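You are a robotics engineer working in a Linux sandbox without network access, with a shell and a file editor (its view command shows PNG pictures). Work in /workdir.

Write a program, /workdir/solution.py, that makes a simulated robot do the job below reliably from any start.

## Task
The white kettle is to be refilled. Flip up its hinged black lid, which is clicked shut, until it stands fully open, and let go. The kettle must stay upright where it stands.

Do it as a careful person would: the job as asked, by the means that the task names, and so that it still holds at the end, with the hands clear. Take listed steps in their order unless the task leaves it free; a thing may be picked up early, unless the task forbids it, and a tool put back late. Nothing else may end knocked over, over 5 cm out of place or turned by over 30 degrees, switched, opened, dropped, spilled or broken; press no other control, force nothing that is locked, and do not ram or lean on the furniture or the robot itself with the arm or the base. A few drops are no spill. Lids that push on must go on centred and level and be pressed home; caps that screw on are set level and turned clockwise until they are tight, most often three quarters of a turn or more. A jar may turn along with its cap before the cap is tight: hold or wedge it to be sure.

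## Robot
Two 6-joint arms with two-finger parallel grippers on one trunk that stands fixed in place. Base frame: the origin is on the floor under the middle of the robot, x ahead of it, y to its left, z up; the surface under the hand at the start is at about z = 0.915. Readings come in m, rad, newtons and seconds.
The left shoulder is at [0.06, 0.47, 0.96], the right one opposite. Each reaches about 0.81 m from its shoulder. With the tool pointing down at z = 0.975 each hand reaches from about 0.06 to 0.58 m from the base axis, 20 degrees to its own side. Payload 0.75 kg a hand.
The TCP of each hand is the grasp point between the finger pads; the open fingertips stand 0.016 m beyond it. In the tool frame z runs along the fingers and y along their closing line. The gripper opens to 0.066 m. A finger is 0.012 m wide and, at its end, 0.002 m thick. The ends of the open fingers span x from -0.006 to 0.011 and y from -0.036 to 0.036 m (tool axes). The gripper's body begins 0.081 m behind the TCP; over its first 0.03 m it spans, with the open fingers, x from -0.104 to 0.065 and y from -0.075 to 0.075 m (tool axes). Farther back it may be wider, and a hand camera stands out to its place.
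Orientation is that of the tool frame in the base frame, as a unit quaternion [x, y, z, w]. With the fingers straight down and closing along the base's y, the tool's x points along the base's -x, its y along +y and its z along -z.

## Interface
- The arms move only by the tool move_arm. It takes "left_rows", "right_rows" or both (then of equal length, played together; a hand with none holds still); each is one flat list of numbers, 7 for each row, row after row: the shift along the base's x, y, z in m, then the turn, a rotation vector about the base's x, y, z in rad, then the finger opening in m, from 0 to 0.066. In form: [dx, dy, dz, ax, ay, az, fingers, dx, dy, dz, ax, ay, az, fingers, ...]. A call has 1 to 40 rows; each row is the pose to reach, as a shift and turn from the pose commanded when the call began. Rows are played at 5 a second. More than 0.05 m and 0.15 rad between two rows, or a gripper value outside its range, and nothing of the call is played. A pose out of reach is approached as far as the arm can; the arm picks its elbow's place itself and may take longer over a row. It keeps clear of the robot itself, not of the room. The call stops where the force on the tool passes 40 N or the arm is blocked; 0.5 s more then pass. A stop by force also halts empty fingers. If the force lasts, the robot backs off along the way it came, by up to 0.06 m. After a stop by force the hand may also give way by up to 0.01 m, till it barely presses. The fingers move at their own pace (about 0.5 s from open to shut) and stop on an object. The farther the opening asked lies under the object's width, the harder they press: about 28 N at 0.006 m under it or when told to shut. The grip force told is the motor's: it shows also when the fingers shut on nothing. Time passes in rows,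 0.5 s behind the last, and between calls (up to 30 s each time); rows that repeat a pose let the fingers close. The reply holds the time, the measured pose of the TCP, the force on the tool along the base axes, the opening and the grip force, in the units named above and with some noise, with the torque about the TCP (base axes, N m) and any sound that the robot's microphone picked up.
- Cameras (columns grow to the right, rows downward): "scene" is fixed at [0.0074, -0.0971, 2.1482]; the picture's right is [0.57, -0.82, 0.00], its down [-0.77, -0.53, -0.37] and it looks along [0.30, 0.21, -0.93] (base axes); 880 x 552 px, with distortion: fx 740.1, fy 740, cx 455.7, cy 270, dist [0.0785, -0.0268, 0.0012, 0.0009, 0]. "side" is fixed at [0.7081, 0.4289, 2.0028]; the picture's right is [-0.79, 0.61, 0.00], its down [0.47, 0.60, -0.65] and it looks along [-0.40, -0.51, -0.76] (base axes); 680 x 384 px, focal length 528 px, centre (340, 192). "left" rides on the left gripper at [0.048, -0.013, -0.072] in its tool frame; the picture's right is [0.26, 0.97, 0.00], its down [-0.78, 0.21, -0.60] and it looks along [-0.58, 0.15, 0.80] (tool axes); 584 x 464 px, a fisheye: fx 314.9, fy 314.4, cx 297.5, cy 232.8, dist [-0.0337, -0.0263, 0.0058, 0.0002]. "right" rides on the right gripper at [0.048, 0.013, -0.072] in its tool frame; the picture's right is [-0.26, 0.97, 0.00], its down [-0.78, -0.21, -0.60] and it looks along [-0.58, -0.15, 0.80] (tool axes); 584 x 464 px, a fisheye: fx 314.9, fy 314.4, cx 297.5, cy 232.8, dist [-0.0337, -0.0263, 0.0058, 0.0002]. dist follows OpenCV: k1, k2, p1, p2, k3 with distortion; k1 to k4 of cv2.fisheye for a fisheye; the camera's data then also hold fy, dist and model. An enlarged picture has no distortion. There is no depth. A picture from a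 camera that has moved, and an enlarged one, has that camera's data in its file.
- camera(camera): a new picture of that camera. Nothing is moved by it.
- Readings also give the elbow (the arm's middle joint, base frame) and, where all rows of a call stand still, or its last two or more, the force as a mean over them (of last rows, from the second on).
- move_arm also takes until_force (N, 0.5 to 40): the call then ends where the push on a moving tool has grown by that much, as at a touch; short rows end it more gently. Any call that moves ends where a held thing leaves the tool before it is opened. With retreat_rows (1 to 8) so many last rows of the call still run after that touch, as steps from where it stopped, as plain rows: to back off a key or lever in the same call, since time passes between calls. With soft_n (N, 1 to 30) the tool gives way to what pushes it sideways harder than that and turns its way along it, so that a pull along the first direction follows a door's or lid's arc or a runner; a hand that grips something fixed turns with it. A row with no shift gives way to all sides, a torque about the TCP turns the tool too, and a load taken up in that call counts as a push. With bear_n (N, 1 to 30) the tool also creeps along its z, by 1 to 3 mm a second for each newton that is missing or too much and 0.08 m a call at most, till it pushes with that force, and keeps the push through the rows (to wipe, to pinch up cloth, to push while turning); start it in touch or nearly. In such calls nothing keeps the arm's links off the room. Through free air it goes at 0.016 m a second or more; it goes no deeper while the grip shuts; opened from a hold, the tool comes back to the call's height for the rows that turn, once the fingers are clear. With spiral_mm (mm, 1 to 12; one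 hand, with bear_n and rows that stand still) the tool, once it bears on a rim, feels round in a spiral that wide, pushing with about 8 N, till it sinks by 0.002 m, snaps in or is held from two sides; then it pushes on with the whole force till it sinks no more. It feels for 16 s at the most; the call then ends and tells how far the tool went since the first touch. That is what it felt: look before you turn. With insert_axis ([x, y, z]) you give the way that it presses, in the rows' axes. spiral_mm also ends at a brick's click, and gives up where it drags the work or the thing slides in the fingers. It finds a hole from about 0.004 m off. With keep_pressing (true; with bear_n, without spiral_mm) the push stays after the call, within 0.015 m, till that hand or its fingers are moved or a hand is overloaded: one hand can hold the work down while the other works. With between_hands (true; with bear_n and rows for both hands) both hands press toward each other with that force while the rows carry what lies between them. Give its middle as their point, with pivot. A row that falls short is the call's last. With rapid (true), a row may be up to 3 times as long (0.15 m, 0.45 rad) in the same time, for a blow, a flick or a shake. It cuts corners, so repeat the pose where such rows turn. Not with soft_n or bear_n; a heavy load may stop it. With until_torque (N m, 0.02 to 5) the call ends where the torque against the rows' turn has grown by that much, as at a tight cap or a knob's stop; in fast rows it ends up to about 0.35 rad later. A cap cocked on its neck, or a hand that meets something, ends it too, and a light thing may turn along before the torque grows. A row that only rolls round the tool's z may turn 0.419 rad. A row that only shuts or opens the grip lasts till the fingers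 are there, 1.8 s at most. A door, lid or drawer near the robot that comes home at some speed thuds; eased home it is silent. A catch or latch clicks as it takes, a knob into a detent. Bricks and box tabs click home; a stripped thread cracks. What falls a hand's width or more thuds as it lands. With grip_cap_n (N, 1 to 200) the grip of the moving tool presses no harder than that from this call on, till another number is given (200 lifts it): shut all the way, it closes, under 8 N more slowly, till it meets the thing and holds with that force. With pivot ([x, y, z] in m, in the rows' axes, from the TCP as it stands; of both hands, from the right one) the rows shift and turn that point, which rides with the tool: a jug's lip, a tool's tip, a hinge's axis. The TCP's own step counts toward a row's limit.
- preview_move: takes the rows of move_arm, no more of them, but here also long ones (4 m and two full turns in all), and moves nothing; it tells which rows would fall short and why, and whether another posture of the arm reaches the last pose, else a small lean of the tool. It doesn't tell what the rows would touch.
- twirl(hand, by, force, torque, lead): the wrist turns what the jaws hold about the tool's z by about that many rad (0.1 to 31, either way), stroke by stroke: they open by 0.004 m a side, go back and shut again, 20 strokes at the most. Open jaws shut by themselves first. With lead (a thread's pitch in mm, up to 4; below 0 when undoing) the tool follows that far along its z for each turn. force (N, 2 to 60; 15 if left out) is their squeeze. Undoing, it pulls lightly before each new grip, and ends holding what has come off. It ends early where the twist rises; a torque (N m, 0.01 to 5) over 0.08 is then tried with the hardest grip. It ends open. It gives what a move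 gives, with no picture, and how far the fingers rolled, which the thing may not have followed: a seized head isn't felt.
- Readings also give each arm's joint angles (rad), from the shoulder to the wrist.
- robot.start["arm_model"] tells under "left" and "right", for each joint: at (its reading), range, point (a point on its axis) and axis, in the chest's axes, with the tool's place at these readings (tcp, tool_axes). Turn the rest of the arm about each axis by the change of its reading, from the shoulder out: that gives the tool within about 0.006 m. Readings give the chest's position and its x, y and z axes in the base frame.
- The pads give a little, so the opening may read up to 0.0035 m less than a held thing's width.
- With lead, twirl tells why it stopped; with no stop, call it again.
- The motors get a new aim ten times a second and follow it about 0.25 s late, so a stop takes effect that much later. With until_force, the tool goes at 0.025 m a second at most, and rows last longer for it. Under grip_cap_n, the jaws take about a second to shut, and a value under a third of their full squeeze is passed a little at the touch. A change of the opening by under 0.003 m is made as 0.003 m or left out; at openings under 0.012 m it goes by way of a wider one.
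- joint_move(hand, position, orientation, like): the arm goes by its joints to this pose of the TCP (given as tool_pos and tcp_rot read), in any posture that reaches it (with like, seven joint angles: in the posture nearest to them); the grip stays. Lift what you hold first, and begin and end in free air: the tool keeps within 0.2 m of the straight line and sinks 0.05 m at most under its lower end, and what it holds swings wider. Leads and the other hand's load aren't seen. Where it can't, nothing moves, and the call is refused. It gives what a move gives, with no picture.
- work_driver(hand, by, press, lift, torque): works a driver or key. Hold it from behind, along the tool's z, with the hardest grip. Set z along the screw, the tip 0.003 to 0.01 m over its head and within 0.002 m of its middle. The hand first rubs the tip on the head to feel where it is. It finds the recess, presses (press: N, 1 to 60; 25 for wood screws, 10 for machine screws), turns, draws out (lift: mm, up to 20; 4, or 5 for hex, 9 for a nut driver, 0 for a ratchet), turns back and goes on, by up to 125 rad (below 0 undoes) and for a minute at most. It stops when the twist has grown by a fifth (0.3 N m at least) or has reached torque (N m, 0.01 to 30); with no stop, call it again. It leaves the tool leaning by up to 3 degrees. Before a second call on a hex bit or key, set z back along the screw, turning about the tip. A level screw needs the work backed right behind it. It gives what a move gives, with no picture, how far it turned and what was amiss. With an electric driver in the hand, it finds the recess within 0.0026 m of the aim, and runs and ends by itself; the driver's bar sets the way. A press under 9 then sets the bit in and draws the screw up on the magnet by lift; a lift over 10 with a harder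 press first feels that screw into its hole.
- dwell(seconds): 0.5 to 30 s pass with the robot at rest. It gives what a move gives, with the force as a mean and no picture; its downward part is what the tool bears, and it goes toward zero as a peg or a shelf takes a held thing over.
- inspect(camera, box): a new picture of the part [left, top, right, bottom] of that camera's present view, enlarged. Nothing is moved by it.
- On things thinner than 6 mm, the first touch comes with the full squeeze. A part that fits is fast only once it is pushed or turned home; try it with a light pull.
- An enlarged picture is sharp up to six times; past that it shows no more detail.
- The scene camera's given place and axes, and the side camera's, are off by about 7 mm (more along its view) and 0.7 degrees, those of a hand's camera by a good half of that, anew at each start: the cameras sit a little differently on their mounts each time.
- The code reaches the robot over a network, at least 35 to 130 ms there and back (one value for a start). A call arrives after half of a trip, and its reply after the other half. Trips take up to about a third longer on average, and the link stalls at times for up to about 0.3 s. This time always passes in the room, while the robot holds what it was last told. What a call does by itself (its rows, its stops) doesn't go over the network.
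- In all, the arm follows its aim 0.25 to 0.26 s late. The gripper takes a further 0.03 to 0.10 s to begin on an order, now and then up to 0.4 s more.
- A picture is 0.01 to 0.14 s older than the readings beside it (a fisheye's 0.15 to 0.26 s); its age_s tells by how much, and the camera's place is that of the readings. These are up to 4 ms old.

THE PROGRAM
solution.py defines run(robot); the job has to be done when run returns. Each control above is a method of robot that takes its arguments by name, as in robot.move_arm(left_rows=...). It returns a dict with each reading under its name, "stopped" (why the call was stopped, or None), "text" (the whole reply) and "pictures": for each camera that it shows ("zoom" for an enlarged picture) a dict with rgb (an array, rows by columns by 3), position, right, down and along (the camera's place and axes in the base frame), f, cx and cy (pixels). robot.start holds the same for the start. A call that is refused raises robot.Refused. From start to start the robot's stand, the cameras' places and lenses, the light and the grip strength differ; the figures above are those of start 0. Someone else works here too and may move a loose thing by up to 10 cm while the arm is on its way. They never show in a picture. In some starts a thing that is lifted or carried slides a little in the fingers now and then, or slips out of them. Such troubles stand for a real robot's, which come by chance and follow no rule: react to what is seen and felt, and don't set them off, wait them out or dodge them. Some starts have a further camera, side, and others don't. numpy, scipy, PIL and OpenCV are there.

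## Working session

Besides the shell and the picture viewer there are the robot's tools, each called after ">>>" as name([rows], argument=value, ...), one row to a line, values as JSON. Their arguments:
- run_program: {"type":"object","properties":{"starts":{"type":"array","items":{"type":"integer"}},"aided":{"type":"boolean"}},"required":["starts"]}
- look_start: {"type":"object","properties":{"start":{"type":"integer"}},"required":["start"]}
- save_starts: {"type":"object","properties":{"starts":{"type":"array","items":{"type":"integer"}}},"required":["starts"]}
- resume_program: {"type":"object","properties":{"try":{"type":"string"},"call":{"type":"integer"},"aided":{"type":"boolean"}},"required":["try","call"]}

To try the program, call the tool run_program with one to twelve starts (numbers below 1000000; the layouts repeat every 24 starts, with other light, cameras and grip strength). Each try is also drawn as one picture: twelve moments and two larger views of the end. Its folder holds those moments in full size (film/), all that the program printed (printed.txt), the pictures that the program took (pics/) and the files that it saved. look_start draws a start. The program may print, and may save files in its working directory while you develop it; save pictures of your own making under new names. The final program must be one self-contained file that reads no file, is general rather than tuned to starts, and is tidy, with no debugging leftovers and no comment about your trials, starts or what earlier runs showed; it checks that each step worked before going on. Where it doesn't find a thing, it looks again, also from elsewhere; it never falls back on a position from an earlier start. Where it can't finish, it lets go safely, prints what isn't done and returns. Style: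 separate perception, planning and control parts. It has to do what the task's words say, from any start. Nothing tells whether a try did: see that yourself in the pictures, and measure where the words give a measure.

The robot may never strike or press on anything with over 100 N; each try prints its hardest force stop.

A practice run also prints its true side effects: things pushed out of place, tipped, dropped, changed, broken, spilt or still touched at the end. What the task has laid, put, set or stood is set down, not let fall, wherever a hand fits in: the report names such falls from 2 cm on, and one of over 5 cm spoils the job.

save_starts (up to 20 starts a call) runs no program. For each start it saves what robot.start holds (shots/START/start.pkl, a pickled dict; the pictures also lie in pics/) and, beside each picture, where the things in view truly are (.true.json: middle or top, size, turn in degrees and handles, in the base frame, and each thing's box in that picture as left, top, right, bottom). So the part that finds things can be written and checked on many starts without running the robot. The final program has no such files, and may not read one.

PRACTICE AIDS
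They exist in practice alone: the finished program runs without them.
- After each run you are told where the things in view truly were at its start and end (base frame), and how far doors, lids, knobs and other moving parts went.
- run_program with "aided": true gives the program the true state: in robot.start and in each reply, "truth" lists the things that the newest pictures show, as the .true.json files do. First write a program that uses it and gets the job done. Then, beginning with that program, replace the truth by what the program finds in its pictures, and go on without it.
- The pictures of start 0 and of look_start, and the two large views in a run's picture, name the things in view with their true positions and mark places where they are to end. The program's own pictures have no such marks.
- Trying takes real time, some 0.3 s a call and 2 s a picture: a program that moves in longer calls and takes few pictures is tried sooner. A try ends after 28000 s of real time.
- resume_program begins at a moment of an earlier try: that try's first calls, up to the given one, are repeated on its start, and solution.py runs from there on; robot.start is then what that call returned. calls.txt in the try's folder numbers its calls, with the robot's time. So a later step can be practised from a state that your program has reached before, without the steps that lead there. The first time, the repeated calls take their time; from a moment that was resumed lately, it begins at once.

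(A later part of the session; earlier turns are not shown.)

```bash
cd /workdir; cat dev/mk.sh; wc -l dev/src/*; cat dev/src/a_head.py dev/src/b_models.py
```

```text
#!/bin/sh
# mk.sh [d|f]: builds dev/sol.py; d also writes a debug solution.py, f the final one
cd /workdir && cat dev/src/[a-y]_*.py > dev/sol.py
[ "$1" = d ] && cat dev/sol.py dev/src/z_debug.py > solution.py
[ "$1" = f ] && cp dev/sol.py solution.py
exit 0
   76 dev/src/a_head.py
  156 dev/src/b_models.py
  254 dev/src/c_vision.py
  154 dev/src/d_plan.py
   85 dev/src/e_control.py
  124 dev/src/f_job.py
   74 dev/src/z_debug.py
  923 total
"""Flips up the hinged lid of the white kettle and leaves it standing fully open.

The kettle is found by fitting a model of its shape to the cameras' pictures. One hand, the
worker, pinches the lid's knob, pulls the catch open and swings the lid to its stop. The camera of
the other hand, the watcher, measures the lid's angle and the kettle's stance after every step.

Lengths are in metres and angles in radians unless a name or comment says otherwise.
"""
from dataclasses import dataclass, replace
from functools import cached_property
from itertools import product

import cv2
import numpy as np
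from scipy.spatial.transform import Rotation

DEG = np.pi / 180
MM = 1e-3
X, Y, Z = np.eye(3)
COUNTER_Z = 0.915


# ================================================================================================
# Geometry
# ================================================================================================

def unit(vector):
    return vector / np.linalg.norm(vector, axis=-1, keepdims=True)


def rotation(vector):
    return Rotation.from_rotvec(vector).as_matrix()


def turn_between(start, end):
    """The rotation vector that takes one orientation to another."""
    return Rotation.from_matrix(end @ start.T).as_rotvec()


def pointing(azimuth, pitch):
    """The tool orientation with that heading and downward pitch: jaws level, camera below."""
    return rotation(azimuth * Z) @ rotation((np.pi / 2 + pitch) * Y)


@dataclass(frozen=True)
class Pose:
    p: np.ndarray
    R: np.ndarray

    def to_world(self, points):
        return points @ self.R.T + self.p

    def to_local(self, points):
        return (points - self.p) @ self.R

    def __matmul__(self, local):
        return Pose(self.to_world(local.p), self.R @ local.R)

    def inverse(self):
        return Pose(-self.p @ self.R, self.R.T)

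    def shifted(self, shift):
        return Pose(self.p + shift, self.R)

    def turned(self, vector, about):
        turn = rotation(vector)
        return Pose(about + turn @ (self.p - about), turn @ self.R)

    def path_to(self, goal, step, turn_step):
        """Evenly spaced poses up to the goal, at most step and turn_step apart."""
        shift, turn = goal.p - self.p, turn_between(self.R, goal.R)
        count = int(max(np.linalg.norm(shift) / step, np.linalg.norm(turn) / turn_step)) + 1
        return [Pose(self.p + part * shift, rotation(part * turn) @ self.R)
                for part in np.arange(1, count + 1) / count]


# ================================================================================================
# Perception: shape models
# ================================================================================================
# The kettle's frame lies in the middle of its foot: x along the hinge, y toward the handle, z up.

HINGE = np.array([0.0, 0.062, 0.199])
KNOB = np.array([0.0, -0.013, 0.222])
KNOB_WIDTH = 0.023
RIM_CENTRE = np.array([0.0, 0.0, 0.196])
LID_OPEN = 82 * DEG

BACKGROUND, FOOT, BODY, RIM, MOUTH, HANDLE, BARREL, LID, LID_KNOB, FINGER, PALM = range(11)
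BRIGHTNESS_RANK = np.array([0, 0, 2, 1, 0, 0, 0, 0, 0, -1, -1])


def revolve(profile, sectors):
    """A grid of surface points from (radius, height) pairs; the first sector points along -y."""
    radius, height = np.transpose(profile)
    angle = np.linspace(0, 2 * np.pi, sectors + 1)
    return np.stack([np.outer(radius, np.sin(angle)), np.outer(radius, -np.cos(angle)),
                     np.outer(height, np.ones_like(angle))], axis=-1)


def tube(path, radius):
    """A grid of surface points round a path in the y-z plane."""
    centres = np.insert(path, 0, 0, axis=1)[:, None]
    across = np.cross(X, unit(np.gradient(centres, axis=0)))
    angle = np.linspace(0, 2 * np.pi, 15)[:, None]
    return centres + radius * (np.sin(angle) * across - np.cos(angle) * X)


def rounded(corners, setback):
    """Points along a line through the corners, with its inner corners rounded off."""
    corners, t = np.array(corners, float), np.linspace(0, 1, 8)[:, None]
    points = [corners[0]]
    for before, corner, after in zip(corners, corners[1:], corners[2:]):
        enter, leave = (corner + setback * unit(end - corner) for end in (before, after))
        points += list(np.linspace(points[-1], enter, 7)[1:-1])
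        points += list((1 - t) ** 2 * enter + 2 * t * (1 - t) * corner + t ** 2 * leave)
    return np.vstack([points, np.linspace(points[-1], corners[-1], 5)[1:]])


def mesh(parts):
    """Four-cornered faces in metres, and their labels, from (label, grid in mm) pairs."""
    faces = [np.stack([g[:-1, :-1], g[:-1, 1:], g[1:, 1:], g[1:, :-1]], axis=2).reshape(-1, 4, 3)
             for _, g in parts]
    return np.vstack(faces) * MM, np.repeat([label for label, _ in parts], [len(f) for f in faces])


def kettle_mesh():
    """The kettle with its lid shut, drawn in millimetres."""
    def with_spout(profile):
        grid = revolve(profile, 60)
        off_spout = np.arctan2(grid[..., 0], -grid[..., 1]) / (17 * DEG)
        near_top = np.clip((grid[..., 2] - 151) / 45, 0, 1)
        grid[..., :2] *= 1 + 0.36 * (np.exp(-off_spout ** 2) * near_top ** 1.5)[..., None]
        return grid

    heights = np.r_[np.linspace(16.3, 170, 17), 176, 182, 186, 191.5]
    radii = np.interp(heights, [16, 28, 50, 110, 170, 191.5], [78.5, 78.2, 76.2, 69.6, 62.9, 59.3])
    lid = revolve([(0, 197), (20, 197), (40, 197), (59, 197), (60, 197.5), (59.2, 200.4),
                   (56.4, 202.5), (52, 204), (46, 205.3), (38.6, 206.3), (30, 207.1), (20.5, 207.6),
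                   (10.4, 208), (0, 208.1)], 60)
    lid[..., :2] /= np.maximum(lid[4, :, 1] / -43, 1)[:, None]
    knob = revolve([(5.4, 207.6), (5.2, 211), (5.2, 216), (8.4, 217.4), (10.6, 218.2),
                    (11.6, 220), (11.7, 222), (11.5, 224.4), (10.3, 225.7), (7.4, 226.5),
                    (0, 226.7)], 24)
    barrel = revolve([(0, -14), *((3.6, x) for x in np.linspace(-14, 14, 7)), (0, 14)], 12)
    return mesh([
        (FOOT, revolve([(78.4, 0), (78.4, 8), (78.4, 16.3)], 48)),
        (BODY, with_spout(np.c_[radii, heights])),
        (RIM, with_spout([(59.3, 191.5), (60, 192.5), (60, 195), (58.5, 196), (56, 195.5)])),
        (MOUTH, with_spout([(56, 195.5), (48, 191), (36, 187), (20, 185), (0, 185)])),
        (HANDLE, tube(rounded([(60, 177), (122, 183), (127.8, 49.6), (73, 35.4)], 32), 11.4)),
        (BARREL, barrel[..., [2, 0, 1]] + HINGE / MM),
        (LID, lid),
        (LID_KNOB, knob + KNOB * Y / MM)])


def finger_mesh(opening):
    """Both fingers in the tool frame, drawn in millimetres."""
    def loft(front, back, sections):
        grid = np.linspace(front + front[:1], back + back[:1], sections)
        return grid[:, ::-1] + opening / MM / 2 * Y

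    blade = loft([(-2, -0.3, 15.3), (6.6, 0, 16.5), (6.8, 1, 16.5), (-2, 1, 15.3)],
                 [(-21.7, 5.1, -37), (16.6, 6.3, -37), (17.9, 23.4, -37), (-21.7, 23, -37)], 9)
    root = loft([(-22, 5, -38), (27, 7, -38), (27, 30, -38), (-22, 30, -38)],
                [(-31, 7, -60), (28, 8, -60), (28, 32, -60), (-31, 32, -60)], 4)
    return mesh([(label, grid) for label, side in ((FINGER, blade), (PALM, root))
                 for grid in (side, side[:, ::-1] * [1, -1, 1])])


KETTLE_FACES, KETTLE_LABELS = kettle_mesh()


@dataclass(frozen=True)
class Kettle:
    """The kettle's state. A step is a shift of its top, a turn about it and a swing of the lid."""
    body: Pose
    lid_angle: float = 0.0

    @property
    def lid(self):
        """The frame that carries the points of the shut lid to where they are now."""
        return self.body.turned(-self.lid_angle * self.body.R[:, 0], self.body.to_world(HINGE))

    @property
    def knob(self):
        return self.lid.to_world(KNOB)

    @property
    def top(self):
        return self.body.to_world(RIM_CENTRE)

    @property
    def yaw(self):
        return np.arctan2(self.body.R[1, 0], self.body.R[0, 0])

    def faces(self):
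        on_lid = (KETTLE_LABELS >= LID)[:, None, None]
        return (np.where(on_lid, self.lid.to_world(KETTLE_FACES), self.body.to_world(KETTLE_FACES)),
                KETTLE_LABELS)

    def stepped(self, step):
        return Kettle(self.body.turned(step[3:6], self.top).shifted(step[:3]),
                      self.lid_angle + step[6])

    def sensitivity(self, points, labels, directions):
        """How far each point goes along its direction for a unit of each part of a step."""
        swing = np.cross(points - self.body.to_world(HINGE), self.body.R[:, 0])
        return np.c_[directions, np.cross(points - self.top, directions),
                     np.sum(swing * directions, axis=1) * (labels >= LID)]

    @staticmethod
    def standing(x, y, yaw, lid_angle=0.0):
        return Kettle(Pose(np.array([x, y, COUNTER_Z]), rotation(yaw * Z)), lid_angle)


@dataclass(frozen=True)
class Fingers:
    """A hand's fingers as its own camera sees them. A step is a shift."""
    tool: Pose
    opening: float

    def faces(self):
        faces, labels = finger_mesh(self.opening)
        return self.tool.to_world(faces), labels

    def stepped(self, step):
        return replace(self, tool=self.tool.shifted(step))

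    def sensitivity(self, points, labels, directions):
        return directions
```

```bash
cd /workdir; cat dev/src/c_vision.py
```

```text
# ================================================================================================
# Perception: pictures and model fitting
# ================================================================================================

MIN_SUPPORT = 0.5


class View:
    """A picture with its camera model, and a mask of what the hand's own fingers hide."""

    def __init__(self, picture, shift=0.0):
        self.rgb = picture["rgb"]
        self.size = np.array(self.rgb.shape[1::-1])
        axes = np.array([picture["right"], picture["down"], picture["along"]], float).T
        self.camera = Pose(np.array(picture["position"], float) + shift, axes)
        self.focal = np.array([picture["f"], picture.get("fy", picture["f"])], float)
        self.centre = np.array([picture["cx"], picture["cy"]], float)
        self.fisheye = picture.get("model") == "fisheye"
        self.dist = np.array(picture.get("dist", np.zeros(5)), float)
        self.hidden = np.zeros(self.rgb.shape[:2], bool)

    @cached_property
    def colour(self):
        """The smoothed logarithm of the picture, in which contrast doesn't depend on the light."""
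        return cv2.GaussianBlur(np.log(self.rgb.astype(np.float32) + 25), (0, 0), 0.8)

    @cached_property
    def whiteness(self):
        return self.colour.min(axis=2)

    def project(self, points):
        local = self.camera.to_local(points)
        if self.fisheye:
            radius = np.linalg.norm(local[..., :2], axis=-1, keepdims=True) + 1e-12
            angle = np.arctan2(radius, local[..., 2:])
            flat = local[..., :2] / radius * angle * np.polyval([*self.dist[::-1], 1], angle ** 2)
        else:
            k1, k2, p1, p2, k3 = self.dist
            flat = local[..., :2] / local[..., 2:]
            square = np.sum(flat ** 2, axis=-1, keepdims=True)
            skew = 2 * (flat @ [p2, p1])[..., None]
            flat = flat * (np.polyval([k3, k2, k1, 1], square) + skew) + square * [p2, p1]
        return flat * self.focal + self.centre

    def rays(self, pixels):
        """Unit vectors through the pixels, found by inverting the projection."""
        flat = (pixels - self.centre) / self.focal
        for _ in range(6):
            radius = np.linalg.norm(flat, axis=-1, keepdims=True) + 1e-12
            depth = radius / np.tan(radius) if self.fisheye else np.ones_like(radius)
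            rays = unit(np.concatenate([flat, depth], axis=-1)) @ self.camera.R.T
            flat = flat + (pixels - self.project(self.camera.p + rays)) / self.focal
        return rays

    def shows(self, point):
        ahead = unit(self.camera.to_local(point))[2] > 0.5
        return ahead and np.all(np.abs(self.project(point) - self.size / 2) < self.size / 2)

    def paint(self, model):
        """Images of the model's part labels and of their distances from the camera."""
        faces, labels = model.faces()
        sight = faces.mean(axis=1) - self.camera.p
        distance = np.linalg.norm(sight, axis=1)
        normals = np.cross(faces[:, 2] - faces[:, 0], faces[:, 3] - faces[:, 1])
        seen = np.flatnonzero((np.sum(normals * sight, axis=1) < 0)
                              & (sight @ self.camera.R[:, 2] > 0.2 * distance))
        seen = seen[np.argsort(-distance[seen])]
        index = np.full(self.hidden.shape, -1, np.int32)
        for face, corners in zip(seen, np.round(self.project(faces[seen]) * 16).astype(np.int32)):
            cv2.fillConvexPoly(index, corners, int(face), cv2.LINE_8, shift=4)
        return np.append(labels, BACKGROUND).astype(np.uint8)[index], np.append(distance, 9)[index]

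    def hide(self, model, margin):
        covered = (self.paint(model)[0] != BACKGROUND).astype(np.uint8)
        self.hidden = cv2.dilate(covered, np.ones((2 * margin + 1,) * 2, np.uint8)) > 0


@dataclass(frozen=True)
class Outline:
    """Points on the borders between a model's parts, as a view should show them."""
    pixels: np.ndarray
    normals: np.ndarray
    points: np.ndarray
    labels: np.ndarray
    contrast: np.ndarray  # +1 where it is brighter outside, -1 where darker, 0 where unknown


def trace_outline(view, model):
    parts, distance = view.paint(model)
    pixels, normals = [np.empty((0, 2))], [np.empty((0, 2))]
    for label in range(FOOT, FINGER + 1):
        region = (parts == label).astype(np.uint8)
        for border in cv2.findContours(region, cv2.RETR_LIST, cv2.CHAIN_APPROX_NONE)[0]:
            border = border[:, 0].astype(float)
            along = np.roll(border, -3, axis=0) - np.roll(border, 3, axis=0)
            smooth = (np.roll(border, 1, axis=0) + border + np.roll(border, -1, axis=0)) / 3
            inside = np.all((smooth > 4) & (smooth < view.size - 5), axis=1)
            keep = np.flatnonzero(inside & (np.linalg.norm(along, axis=1) > 5))[::3]
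            pixels.append(smooth[keep])
            normals.append(unit(along[keep])[:, ::-1] * [-1, 1])
    pixels, normals = np.vstack(pixels), np.vstack(normals)
    inner, outer = (tuple(np.round(pixels + reach * normals).astype(int).T[::-1])
                    for reach in (-0.5, 1.6))
    own = (parts[inner] != parts[outer]) & (distance[inner] < distance[outer]) & ~view.hidden[inner]
    contrast = np.sign(BRIGHTNESS_RANK[parts[outer]] - BRIGHTNESS_RANK[parts[inner]])
    points = view.camera.p + view.rays(pixels) * distance[inner][:, None]
    return Outline(pixels[own], normals[own], points[own], parts[inner][own], contrast[own])


def find_edges(view, outline, reach):
    """Offsets along each outline normal, and how clearly (0 to 1) the picture has an edge there."""
    steps = np.arange(-reach - 2, reach + 3)
    across = outline.pixels[:, None] + steps[:, None] * outline.normals[:, None]
    along = (outline.normals[:, ::-1] * [1, -1])[:, None]
    profile = np.mean([cv2.remap(view.colour, (across + side * along).astype(np.float32), None,
                                 cv2.INTER_LINEAR, borderMode=cv2.BORDER_REPLICATE)
                       for side in (-2, 0, 2)], axis=0)
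    change = profile[:, 2:] - profile[:, :-2]
    contrast = outline.contrast[:, None]
    strength = np.linalg.norm(change, axis=2) / np.sqrt(3) * (contrast * change.mean(axis=2) >= 0)
    before, here, after = strength[:, :-2], strength[:, 1:-1], strength[:, 2:]
    peak = (here > before) & (here >= after)
    offsets = steps[2:-2] + peak * (after - before) / np.maximum(2 * here - before - after, 1e-9) / 2
    clear = np.where(contrast == 0, 0.12, 0.3)
    return offsets, peak * here ** 2 / (here ** 2 + clear ** 2)


@dataclass(frozen=True)
class Fit:
    model: object
    labels: np.ndarray
    matched: np.ndarray  # for each outline point, 0 to 1: whether an edge was found on it

    def support(self, *labels):
        """The share of the outline of these parts (or of all) that the picture bears out."""
        chosen = self.matched[np.isin(self.labels, labels)] if labels else self.matched
        return chosen.sum() / (len(chosen) + 5)

    def score(self):
        """Grows with each outline point that is borne out, and falls with each that is not."""
        return np.sum(self.matched - 0.4)


def fit_model(view, model, spread, doubt):
    """Pulls the model's outline onto the picture's edges.

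    spread is how far each part of the model's step may be off, doubt the same in pixels.
    """
    stiffness = np.diag(1 / np.square(spread))
    total = np.zeros(len(spread))
    for blur in [*np.geomspace(doubt, 1.2, int(2 + 3 * np.log(doubt))), 1.2]:
        outline = trace_outline(view, model)
        if len(outline.pixels) < 20:
            return Fit(model, outline.labels, np.zeros(len(outline.labels)))
        offsets, clarity = find_edges(view, outline, int(2.5 * blur + 2))
        motion = np.stack([view.project(outline.points + 1e-5 * axis) - view.project(outline.points)
                           for axis in (X, Y, Z)], axis=1) / 1e-5
        jacobian = model.sensitivity(outline.points, outline.labels,
                                     np.sum(motion * outline.normals[:, None], axis=2))
        step = np.zeros(len(spread))
        for _ in range(5):
            likely = clarity * np.exp(-0.5 * ((offsets - (jacobian @ step)[:, None]) / blur) ** 2)
            evidence = likely.sum(axis=1)
            wanted = np.sum(likely * offsets, axis=1) / (evidence + 1e-9)
            matched = evidence / (evidence + 0.25)
            weighted = jacobian.T * matched / (6 * blur ** 2 + 6)
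            step = np.linalg.solve(weighted @ jacobian + stiffness,
                                   weighted @ wanted - stiffness @ total)
        model, total = model.stepped(step), total + step
    return Fit(model, outline.labels, matched)


def match_template(view, kettle, reach):
    """Slides the kettle's light and dark pattern over the picture, up to reach from its place.

    Returns the best correlation and the kettle swung about the camera to where that was.
    """
    parts = view.paint(kettle)[0]
    scale = view.focal[0] / np.linalg.norm(kettle.top - view.camera.p)
    shrink = max(1, int(scale * 2.5 * MM))
    rim = np.ones((int(scale * 0.02) | 1,) * 2, np.uint8)
    mask = cv2.dilate((parts != BACKGROUND).astype(np.uint8), rim)
    left, top, width, height = cv2.boundingRect(mask)
    if not np.any(parts == BODY):
        return 0.0, kettle
    margin = int(scale * reach / shrink + 1) * shrink
    whiteness = np.pad(view.whiteness, margin, mode="edge")
    area = whiteness[top:top + height + 2 * margin, left:left + width + 2 * margin]
    box = np.s_[top:top + height, left:left + width]
    area, pattern, mask = (cv2.blur(image.astype(np.float32), (shrink + 1,) * 2)[::shrink, ::shrink]
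                           for image in (area, BRIGHTNESS_RANK[parts[box]], mask[box]))
    scores = cv2.matchTemplate(area, pattern, cv2.TM_CCOEFF_NORMED, mask=mask.round())
    scores = np.nan_to_num(scores, posinf=0, neginf=0)
    offset = np.array(np.unravel_index(scores.argmax(), scores.shape)[::-1]) * shrink - margin
    middle = kettle.body.to_world(RIM_CENTRE * 0.7)
    swing = np.cross(unit(middle - view.camera.p), view.rays(view.project(middle) + offset))
    return scores.max(), replace(kettle, body=kettle.body.turned(swing, view.camera.p))


def stood_on_counter(view, kettle):
    """The kettle upright on the counter, on the same line of sight."""
    sight = kettle.top - view.camera.p
    x, y, _ = view.camera.p + sight * (COUNTER_Z + RIM_CENTRE[2] - view.camera.p[2]) / sight[2]
    return Kettle.standing(x, y, kettle.yaw, kettle.lid_angle)


def all_round(kettle, count):
    """The kettle turned about its own axis, in count equal steps."""
    axis = kettle.body.R[:, 2]
    return [replace(kettle, body=kettle.body.turned(angle * axis, kettle.top))
            for angle in np.arange(count) * 2 * np.pi / count]


def fit_kettle(view, guess, shift, turn, lid=1e-4):
    """Fits the kettle from a guess that may be off by about this shift, turn and lid angle."""
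    scale = view.focal[0] / np.linalg.norm(guess.top - view.camera.p)
    doubt = np.clip(scale * (shift + 0.05 * (turn + lid)) / 2.5, 2, 25)
    return fit_model(view, guess, [shift] * 3 + [turn] * 3 + [lid], doubt)


def best_of(fits):
    return max(fits, key=Fit.score, default=None)


def fit_any_lid(view, guess, shift, turn):
    """Fits a kettle whose body is about known and whose lid may stand at any angle."""
    return best_of(fit_kettle(view, replace(guess, lid_angle=angle), shift, turn, 4 * DEG)
                   for angle in np.linspace(0, LID_OPEN, 10))


def search_kettle(view, guesses, reach):
    """The kettle, if it is within reach of any of the guesses, at any yaw and lid angle."""
    matches = [match_template(view, turned, reach) for guess in guesses if view.shows(guess.top)
               for turned in all_round(guess, 4)]
    places = []
    for correlation, kettle in sorted(matches, key=lambda match: -match[0]):
        if correlation > 0.4 and all(np.linalg.norm(kettle.top - k.top) > 0.05 for k in places):
            places.append(kettle)
    rough = best_of(fit_kettle(view, kettle, 0.02, 6 * DEG) for kettle in places[:6])
    if rough is None:
        return None
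    turned = best_of(fit_kettle(view, kettle, 0.01, 10 * DEG) for kettle in all_round(rough.model, 16))
    fit = fit_any_lid(view, turned.model, 0.01, 4 * DEG)
    return fit.model if fit.support() > MIN_SUPPORT else None


def find_fingers(view, fingers):
    """The fingers where the picture shows them, or None; they need a light background."""
    across = view.camera.R[:, :2] * 0.004
    fit = best_of(fit_model(view, fingers.stepped(across @ offset), [0.004] * 3, 8)
                  for offset in product((-1, 0, 1), repeat=2))
    return fit.model if fit.support() > MIN_SUPPORT else None
```

```bash
cd /workdir; cat dev/src/d_plan.py dev/src/e_control.py
```

```text
# ================================================================================================
# Planning
# ================================================================================================

PAD = np.array([0.002, 0.0, 0.006])  # where the knob is to lie in the tool frame
WRIST = np.array([0.0, 0.0, -0.2])
EASY_STRETCH = 0.53  # from shoulder to wrist; beyond it, joint friction reads as a large force
MAX_STRETCH = 0.595
HAND_BOXES = np.array([[(-104, -75, -200), (65, 75, -81)],  # gripper body
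                       [(30, -28, -81), (63, 28, -70)],  # camera
                       [(-31, -65, -81), (28, 65, -38)]]) * MM  # roots of the open fingers


class Kinematics:
    """One arm's joint model."""

    def __init__(self, start, side):
        model, chest = start["arm_model"][side], np.array(start["chest position"])
        self.used = np.flatnonzero(np.linalg.norm(model["axis"], axis=1))
        self.rest = np.array(model["at"])[self.used]
        self.limits = np.array(model["range"])[self.used].T
        self.points = np.array(model["point"])[self.used] + chest
        self.axes = unit(np.array(model["axis"])[self.used])
        self.tool = Pose(model["tcp"] + chest,
                         Rotation.from_matrix(np.transpose(model["tool_axes"])).as_matrix())
        self.shoulder = self.points[1]

    def forward(self, joints):
        """The tool's pose and its Jacobian."""
        link, points, axes = Pose(np.zeros(3), np.eye(3)), [], []
        turns = rotation(self.axes * (joints - self.rest)[:, None])
        for point, axis, turn in zip(self.points, self.axes, turns):
            points.append(link.to_world(point))
            axes.append(link.R @ axis)
            link = link @ Pose(point - turn @ point, turn)
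        tool = link @ self.tool
        return tool, np.hstack([np.cross(axes, tool.p - points), axes]).T

    def inverse(self, pose, joints):
        """The joint angles nearest to the given ones that come closest to the pose."""
        for _ in range(60):
            tool, jacobian = self.forward(joints)
            error = np.r_[pose.p - tool.p, turn_between(tool.R, pose.R)]
            if np.linalg.norm(error) < 1e-5:
                break
            step = np.linalg.solve(jacobian.T @ jacobian + 1e-4 * np.eye(6), jacobian.T @ error)
            joints = np.clip(joints + step / max(1, np.abs(step).max() / 0.3), *self.limits)
        return joints

    def stretch(self, pose):
        return np.linalg.norm(pose.to_world(WRIST) - self.shoulder)

    def follows(self, poses):
        """Whether the arm gets through the poses off its limits and with its wrist bent."""
        joints = self.rest
        for pose in poses:
            joints = self.inverse(pose, joints)
            missed = np.linalg.norm(self.forward(joints)[0].p - pose.p) > 0.001
            if missed or np.abs(joints - self.limits).min() < 0.12 or joints[4] < 0.3:
                return False
        return True


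@dataclass(frozen=True)
class Grip:
    """A way of holding the knob, in the lid's frame.

    The jaws keep their place on the knob. The hand pivots about their closing line, from one
    pitch with the lid shut to another with it open, which keeps it clear of the kettle.
    """
    side: str
    azimuth: float
    pitch_shut: float
    pitch_open: float

    def tool(self, kettle, back=0.0):
        """The tool's pose on the knob, or that far back from it."""
        pitch = np.interp(kettle.lid_angle, [0, LID_OPEN], [self.pitch_shut, self.pitch_open])
        axes = kettle.lid.R @ pointing(self.azimuth, pitch)
        return Pose(kettle.knob - axes @ (PAD + back * Z), axes)


def swing_stages(kettle):
    return [replace(kettle, lid_angle=angle) for angle in np.linspace(0, LID_OPEN, 6)]


def clearance(tool, points):
    """The least distance between the points and the hand behind its fingers."""
    local = tool.to_local(points)[:, None]
    outside = np.maximum(HAND_BOXES[:, 0] - local, local - HAND_BOXES[:, 1])
    return np.linalg.norm(np.maximum(outside, 0), axis=2).min()


def plan_grip(kettle, kinematics):
    """The hand and grip that take the lid through its whole swing most easily, or None."""
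    stages = swing_stages(kettle)
    surfaces = [stage.faces()[0][::3, 0] for stage in stages]
    options = []
    for side, azimuth, shut, opened in product(kinematics, np.arange(-180, 180, 6) * DEG,
                                               np.arange(22, 43, 4) * DEG,
                                               np.arange(20, 81, 15) * DEG):
        grip = Grip(side, azimuth, shut, opened)
        if kinematics[side].stretch(grip.tool(stages[0])) > MAX_STRETCH:
            continue
        tools = [grip.tool(stage) for stage in stages]
        stretch = max(map(kinematics[side].stretch, tools))
        if stretch < MAX_STRETCH:
            room = min(map(clearance, tools, surfaces))
            if room > 0.003:
                cost = max(stretch - EASY_STRETCH, 0) + 0.1 * stretch - min(room, 0.015)
                options.append((cost, grip, tools))
    for _, grip, tools in sorted(options, key=lambda option: option[0]):
        if kinematics[grip.side].follows(tools):
            return grip
    return None


def viewpoint(mount, target, azimuth, pitch, distance):
    """The tool pose of that heading and pitch whose camera looks at the target from that far."""
    axes = pointing(azimuth, pitch)
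    return Pose(target - axes @ mount.to_world(distance * Z), axes)


def plan_overview(kettle, grip, mount):
    """Where the worker sees the whole kettle before it closes in."""
    return viewpoint(mount, kettle.top - 0.04 * Z, kettle.yaw + grip.azimuth, 66 * DEG, 0.31)


def plan_watch(kettle, grip, kinematics, mount):
    """Where the watcher sees the lid most nearly side on, out of the worker's way; or None."""
    target = kettle.top - 0.02 * Z
    worker = np.vstack([grip.tool(stage).to_world(np.outer([0.5, 0.75, 1], WRIST))
                        for stage in swing_stages(kettle)])
    options = []
    for azimuth, distance in product(np.arange(-90, 91, 5) * DEG, (0.31, 0.36, 0.41)):
        tool = viewpoint(mount, target, azimuth, 52 * DEG, distance)
        camera = tool @ mount
        hand = tool.to_world(np.outer([0, 0.5, 1], WRIST))
        apart = np.linalg.norm(hand[:, None] - worker, axis=2).min()
        off_sight = np.linalg.norm(camera.to_local(worker)[:, :2], axis=1).min()
        if kinematics.stretch(tool) < 0.56 and apart > 0.2 and off_sight > 0.08:
            obliqueness = abs(camera.R[:, 2] @ kettle.body.R[:, 1])
            options.append((max(obliqueness, 0.4) + 2 * distance - 0.1 * apart, tool))
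    return next((tool for _, tool in sorted(options, key=lambda option: option[0])
                 if kinematics.follows([tool])), None)


def set_down(kettle, rest):
    """The kettle as it would stand, where it is now, on the surface on which it stood at rest."""
    relative = Kettle(rest.body.inverse() @ kettle.body)
    level = Pose(relative.body.p * [1, 1, 0], rotation(relative.yaw * Z))
    return replace(kettle, body=rest.body @ level)


# ================================================================================================
# Control
# ================================================================================================

JAWS_OPEN = 0.066
FIRM_GRIP, LIGHT_GRIP = 20, 2  # N
JOINT_SLACK = np.array([3, 12, 6, 4, 3, 4]) * 1e-3  # how far a joint's aim leads before it moves
MAX_ROWS = 36


class Setback(Exception):
    """A step did not work."""


class Arm:
    """One arm with its camera. Its moves allow for the sag and friction of the soft joints."""

    def __init__(self, robot, side):
        self.robot, self.side = robot, side
        self.kinematics = Kinematics(robot.start, side)
        self.read(robot.start)
        self.home = self.command = self.pose
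        self.opening = JAWS_OPEN
        self.slack = np.zeros(6)
        self.mount = self.pose.inverse() @ View(robot.start["pictures"][side]).camera
        self.camera_error = None

    def read(self, reply):
        self.pose = Pose(np.array(reply[f"{self.side}_tool_pos"]),
                         Rotation.from_quat(reply[f"{self.side}_tcp_rot"]).as_matrix())
        self.joints = np.array(reply[f"{self.side}_joint angles"])[self.kinematics.used]
        self.width = reply[f"{self.side}_grip_width"]

    def play(self, commands, **options):
        """Sends tool poses as they are. Returns whether all of them were played."""
        for first in range(0, len(commands), MAX_ROWS):
            batch = commands[first:first + MAX_ROWS]
            rows = [[*(pose.p - self.command.p), *turn_between(self.command.R, pose.R), self.opening]
                    for pose in batch]
            reply = self.robot.move_arm(**{f"{self.side}_rows": np.ravel(rows).tolist()}, **options)
            self.read(reply)
            self.command = self.pose if reply["stopped"] else batch[-1]
            if reply["stopped"]:
                return False
        return True

    def move(self, goal, step=0.02):
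        """Goes straight to the goal, leading each joint by its slack in the way it has to turn."""
        joints = self.kinematics.inverse(self.pose, self.joints)
        sag = self.kinematics.inverse(self.command, joints) - joints - self.slack
        commands = []
        for pose in self.pose.path_to(goal, step, 0.08):
            before, joints = joints, self.kinematics.inverse(pose, joints)
            self.slack = np.clip(self.slack + 8 * (joints - before), -JOINT_SLACK, JOINT_SLACK)
            commands.append(self.kinematics.forward(joints + sag + self.slack)[0])
        return self.play(commands + commands[-1:])

    def travel(self, goal):
        """A move through free air that has to arrive."""
        for _ in range(3):
            if self.move(goal, step=0.03) and np.linalg.norm(self.pose.p - goal.p) < 0.025:
                return
        raise Setback(f"the {self.side} hand was held up on its way")

    def set_jaws(self, opening, force=FIRM_GRIP):
        self.opening = opening
        self.play([self.command] * 6, grip_cap_n=force)

    def look(self):
        """A new picture from the hand's camera, with the fingers masked."""
        picture = self.robot.camera(camera=self.side)["pictures"][self.side]
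        known = self.camera_error is not None
        view = View(picture, self.pose.R @ self.camera_error if known else 0.0)
        view.hide(Fingers(self.pose, self.width), 4 if known else 16)
        return view

    def calibrate_camera(self):
        """Measures how the camera sits on its mount from where it shows the fingers."""
        view = View(self.robot.camera(camera=self.side)["pictures"][self.side])
        fingers = find_fingers(view, Fingers(self.pose, self.width))
        if fingers is None:
            raise Setback(f"the {self.side} camera does not show its fingers clearly")
        self.camera_error = -self.pose.to_local(fingers.tool.p)
```

```bash
cd /workdir; cat dev/src/f_job.py dev/src/z_debug.py
```

```text
# ================================================================================================
# The job
# ================================================================================================

class LidJob:
    def __init__(self, robot):
        self.robot = robot
        self.arms = {side: Arm(robot, side) for side in ("left", "right")}

    def locate(self):
        places = [Kettle.standing(x, y, 0) for x in (0.33, 0.48, 0.63)
                  for y in np.linspace(-0.45, 0.45, 7)]
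        for camera in ("scene", "side"):
            if camera in self.robot.start["pictures"]:
                view = View(self.robot.camera(camera=camera)["pictures"][camera])
                kettle = search_kettle(view, places, 0.09)
                if kettle:
                    return stood_on_counter(view, kettle)
        raise Setback("the kettle was not found")

    def sight(self, arm, expected):
        kettle = search_kettle(arm.look(), [expected], 0.12)
        if kettle is None:
            raise Setback("the kettle is not where it was")
        return kettle

    def approach(self, kettle):
        worker = self.worker
        worker.travel(plan_overview(kettle, self.grip, worker.mount))
        kettle = self.sight(worker, kettle)
        worker.travel(self.grip.tool(kettle, 0.07))
        worker.calibrate_camera()
        kettle = self.track(kettle, 0.015, 3 * DEG)
        for back in (0.03, 0.012, 0, 0, 0, 0, 0):
            worker.move(self.grip.tool(kettle, back), step=0.01)
            kettle = self.track(kettle, 0.005, 2 * DEG)
            miss = worker.pose.to_local(kettle.knob) - PAD
            if np.all(np.abs(miss) < [0.002, 0.0015, 0.003]):
                return kettle
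        raise Setback("the fingers did not get round the knob")

    def track(self, kettle, shift, turn):
        view = self.worker.look()
        across = view.camera.R[:, :2] * shift * 0.7
        fit = best_of(fit_kettle(view, replace(kettle, body=kettle.body.shifted(across @ offset)), shift, turn)
                      for offset in product((-1, 0, 1), repeat=2))
        if fit.support() < MIN_SUPPORT:
            raise Setback("the lid was lost from sight")
        return fit.model

    def watch(self):
        fit = fit_any_lid(self.watcher.look(), self.seen, 0.004, 1.5 * DEG)
        if fit.support() < 0.35:
            raise Setback("the watcher lost sight of the kettle")
        self.seen = fit.model
        return self.seen

    def holding(self):
        return abs(self.worker.width - KNOB_WIDTH) < 0.005

    def carry_knob(self, shift, lid_angle):
        """Moves the pads by a shift in the kettle's frame and turns the hand for that lid angle."""
        axes = self.grip.tool(replace(self.at_hand, lid_angle=lid_angle)).R
        pads = self.worker.pose.to_world(PAD) + self.at_hand.body.R @ shift
        self.worker.move(Pose(pads - axes @ PAD, axes), step=0.004)
        if not self.holding():
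            raise Setback("the knob slipped out of the fingers")

    def shift_for(self, lid_angle):
        goal = replace(set_down(self.seen, self.rest), lid_angle=lid_angle)
        return (goal.knob - self.seen.knob) @ self.rest.body.R

    def unlatch(self):
        for _ in range(15):
            if self.watch().lid_angle > 5 * DEG:
                return
            self.carry_knob(self.shift_for(self.seen.lid_angle) + 0.004 * Z, 0.0)
        raise Setback("the catch did not give")

    def swing(self):
        for _ in range(20):
            left = LID_OPEN - self.seen.lid_angle
            if left < 2 * DEG:
                return
            angle = self.seen.lid_angle + min(10 * DEG, 0.7 * left + 1 * DEG)
            self.carry_knob(self.shift_for(angle), angle)
            self.watch()
        raise Setback("the lid did not come up")

    def ease_home(self):
        self.worker.set_jaws(0.0, LIGHT_GRIP)
        for _ in range(2):
            self.carry_knob(self.shift_for(self.seen.lid_angle + 2 * DEG), LID_OPEN)
            self.watch()

    def release(self):
        self.worker.set_jaws(0.045)
        self.watch()
        self.worker.move(self.worker.pose.shifted(-0.05 * self.worker.pose.R[:, 2]), step=0.008)
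        self.watch()

    def attempt(self):
        kettle = self.locate()
        self.grip = plan_grip(kettle, {side: arm.kinematics for side, arm in self.arms.items()})
        self.worker = self.arms[self.grip.side]
        self.watcher, = (arm for arm in self.arms.values() if arm is not self.worker)
        self.watcher.travel(plan_watch(kettle, self.grip, self.watcher.kinematics, self.watcher.mount))
        self.seen = self.sight(self.watcher, kettle)
        self.at_hand = self.approach(kettle)
        self.rest = self.watch()
        self.worker.set_jaws(0.0)
        if not self.holding():
            raise Setback("the fingers missed the knob")
        self.unlatch()
        self.swing()
        self.ease_home()
        self.release()


def run(robot):
    try:
        LidJob(robot).attempt()
    except Setback as why:
        print("Not done:", why)


# ---------------- development wrapper ----------------
import pickle, time, traceback
_D = dict(n=0, log=[], truth=None, job=None, ims=[], views=[])
def _tr(name):
    for t in _D['truth'] or []:
        if t['name'] == name: return t
def _truth():
    l, k = _tr('kettle lid'), _tr('kettle')
    return 'TRUE lid %s k %s yaw %s tilt %s' % (l and l['now'], k and k['centre'], k and k['yaw'], k and k['tilt']) if l or k else ''
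class _Proxy:
    def __init__(s, r): s._r = r; s.start = r.start; s.Refused = r.Refused
    def __getattr__(s, name):
        f = getattr(s._r, name)
        def g(**kw):
            r = f(**kw); _D['n'] += 1
            if r.get('truth'): _D['truth'] = r['truth']
            if name == 'camera': _D['pic'] = r['pictures'][kw['camera']]
            else: _D['last'] = r
            if r['stopped']: print('   STOP', r['stopped'][:150])
            return r
        return g
def _draw(view, model, text):
    im = (255 * (view.rgb / 255.) ** 0.65).astype(np.uint8).copy()
    if model is not None:
        o = trace_outline(view, model)
        if len(o.pixels):
            off, c = find_edges(view, o, 3); ok = (c * (np.abs(off) < 1.6)).max(1) > .3
            for (x, y), k in zip(o.pixels, ok): cv2.circle(im, (int(x + .5), int(y + .5)), 1, (0, 255, 0) if k else (255, 0, 0), -1)
    if view.fisheye: im = im[::-1, ::-1].copy()
    im = cv2.resize(im, (584, 464)); cv2.putText(im, text, (4, 16), 0, .55, (255, 0, 255), 2)
    cv2.imwrite('fit_%03d.jpg' % _D['n'], im[..., ::-1])
_best_of = best_of
def best_of(fits):
    f = _best_of(fits); _D['fit'] = f; return f
def _wrap(name):
    f = globals()[name]
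    def g(view, *a, **k):
        t = time.process_time(); r = f(view, *a, **k); _D['view'] = view
        if name != 'fit_kettle' and name != 'fit_any_lid':
            fit = _D['fit']; _draw(view, fit and fit.model, '%d %s' % (_D['n'], name))
            print(_D['n'], name, 'sup %.2f' % (fit.support() if fit else 0), _ks(r) if isinstance(r, Kettle) else r and (np.round((r.tool.p - a[0].tool.p) @ r.tool.R * 1e3, 1)), '%.1fs' % (time.process_time() - t), _truth())
        return r
    globals()[name] = g
def _ks(k): return 'knob %s rot %s lid %.1f' % (k.knob.round(4), np.round(Rotation.from_matrix(k.body.R).as_rotvec() / DEG, 1), k.lid_angle / DEG)
for _n in ('search_kettle', 'find_fingers', 'fit_kettle', 'fit_any_lid'): _wrap(_n)
def _meth(cls, name, after):
    f = getattr(cls, name)
    def g(s, *a, **k):
        r = None
        try:
            r = f(s, *a, **k); return r
        finally: after(s, r, *a, **k)
    setattr(cls, name, g)
def _track(s, r, kettle, *a):
    fit = _D['fit']; k = fit.model; _draw(_D['view'], k, '%d track' % _D['n'])
    print(_D['n'], 'track sup %.2f knob %.2f' % (fit.support(), fit.support(LID_KNOB)), _ks(k), 'jump', ((k.knob - kettle.knob) * 1e3).round(1), 'in tool', (s.worker.pose.to_local(k.knob) * 1e3).round(1))
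def _watch(s, r, *a, **kw):
    fit = _D['fit']; k = fit.model; _draw(_D['view'], k, '%d watch %.1f' % (_D['n'], k.lid_angle / DEG))
    rest = getattr(s, 'rest', None) or k; rel = rest.body.inverse() @ k.body
    _D['views'].append((_D['pic'], k.body.p, k.body.R, k.lid_angle, _tr('kettle lid'), _tr('kettle'), s.watcher.pose.p, s.watcher.pose.R))
    print(_D['n'], 'watch sup %.2f lid %.2f' % (fit.support(), fit.support(LID)), 'LID %.1f' % (k.lid_angle / DEG), 'foot', (rel.p * 1e3).round(1), 'rot', np.round(Rotation.from_matrix(rel.R).as_rotvec() / DEG, 1), _truth())
def _move(s, r, goal, *a, **k):
    F = np.array(_D['last'][s.side + '_force']); q = s.kinematics.inverse(s.pose, s.joints)
    print(_D['n'], '  move', s.side[0], 'err', ((s.pose.p - goal.p) * 1e3).round(1), (turn_between(goal.R, s.pose.R) / DEG).round(1), 'lead', ((s.kinematics.inverse(s.command, q) - q) * 1e3).round().astype(int), 'F %.0f' % np.linalg.norm(F), 'w', s.width, 'str %.3f' % s.kinematics.stretch(s.pose))
_meth(LidJob, 'track', _track); _meth(LidJob, 'watch', _watch); _meth(Arm, 'move', _move)
_run = run
def run(robot):
    np.set_printoptions(suppress=True, linewidth=250)
    _D['truth'] = robot.start.get('truth')
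    try: _run(_Proxy(robot))
    except Exception: print(traceback.format_exc())
    pickle.dump(_D['views'], open('views.pkl', 'wb'))
```

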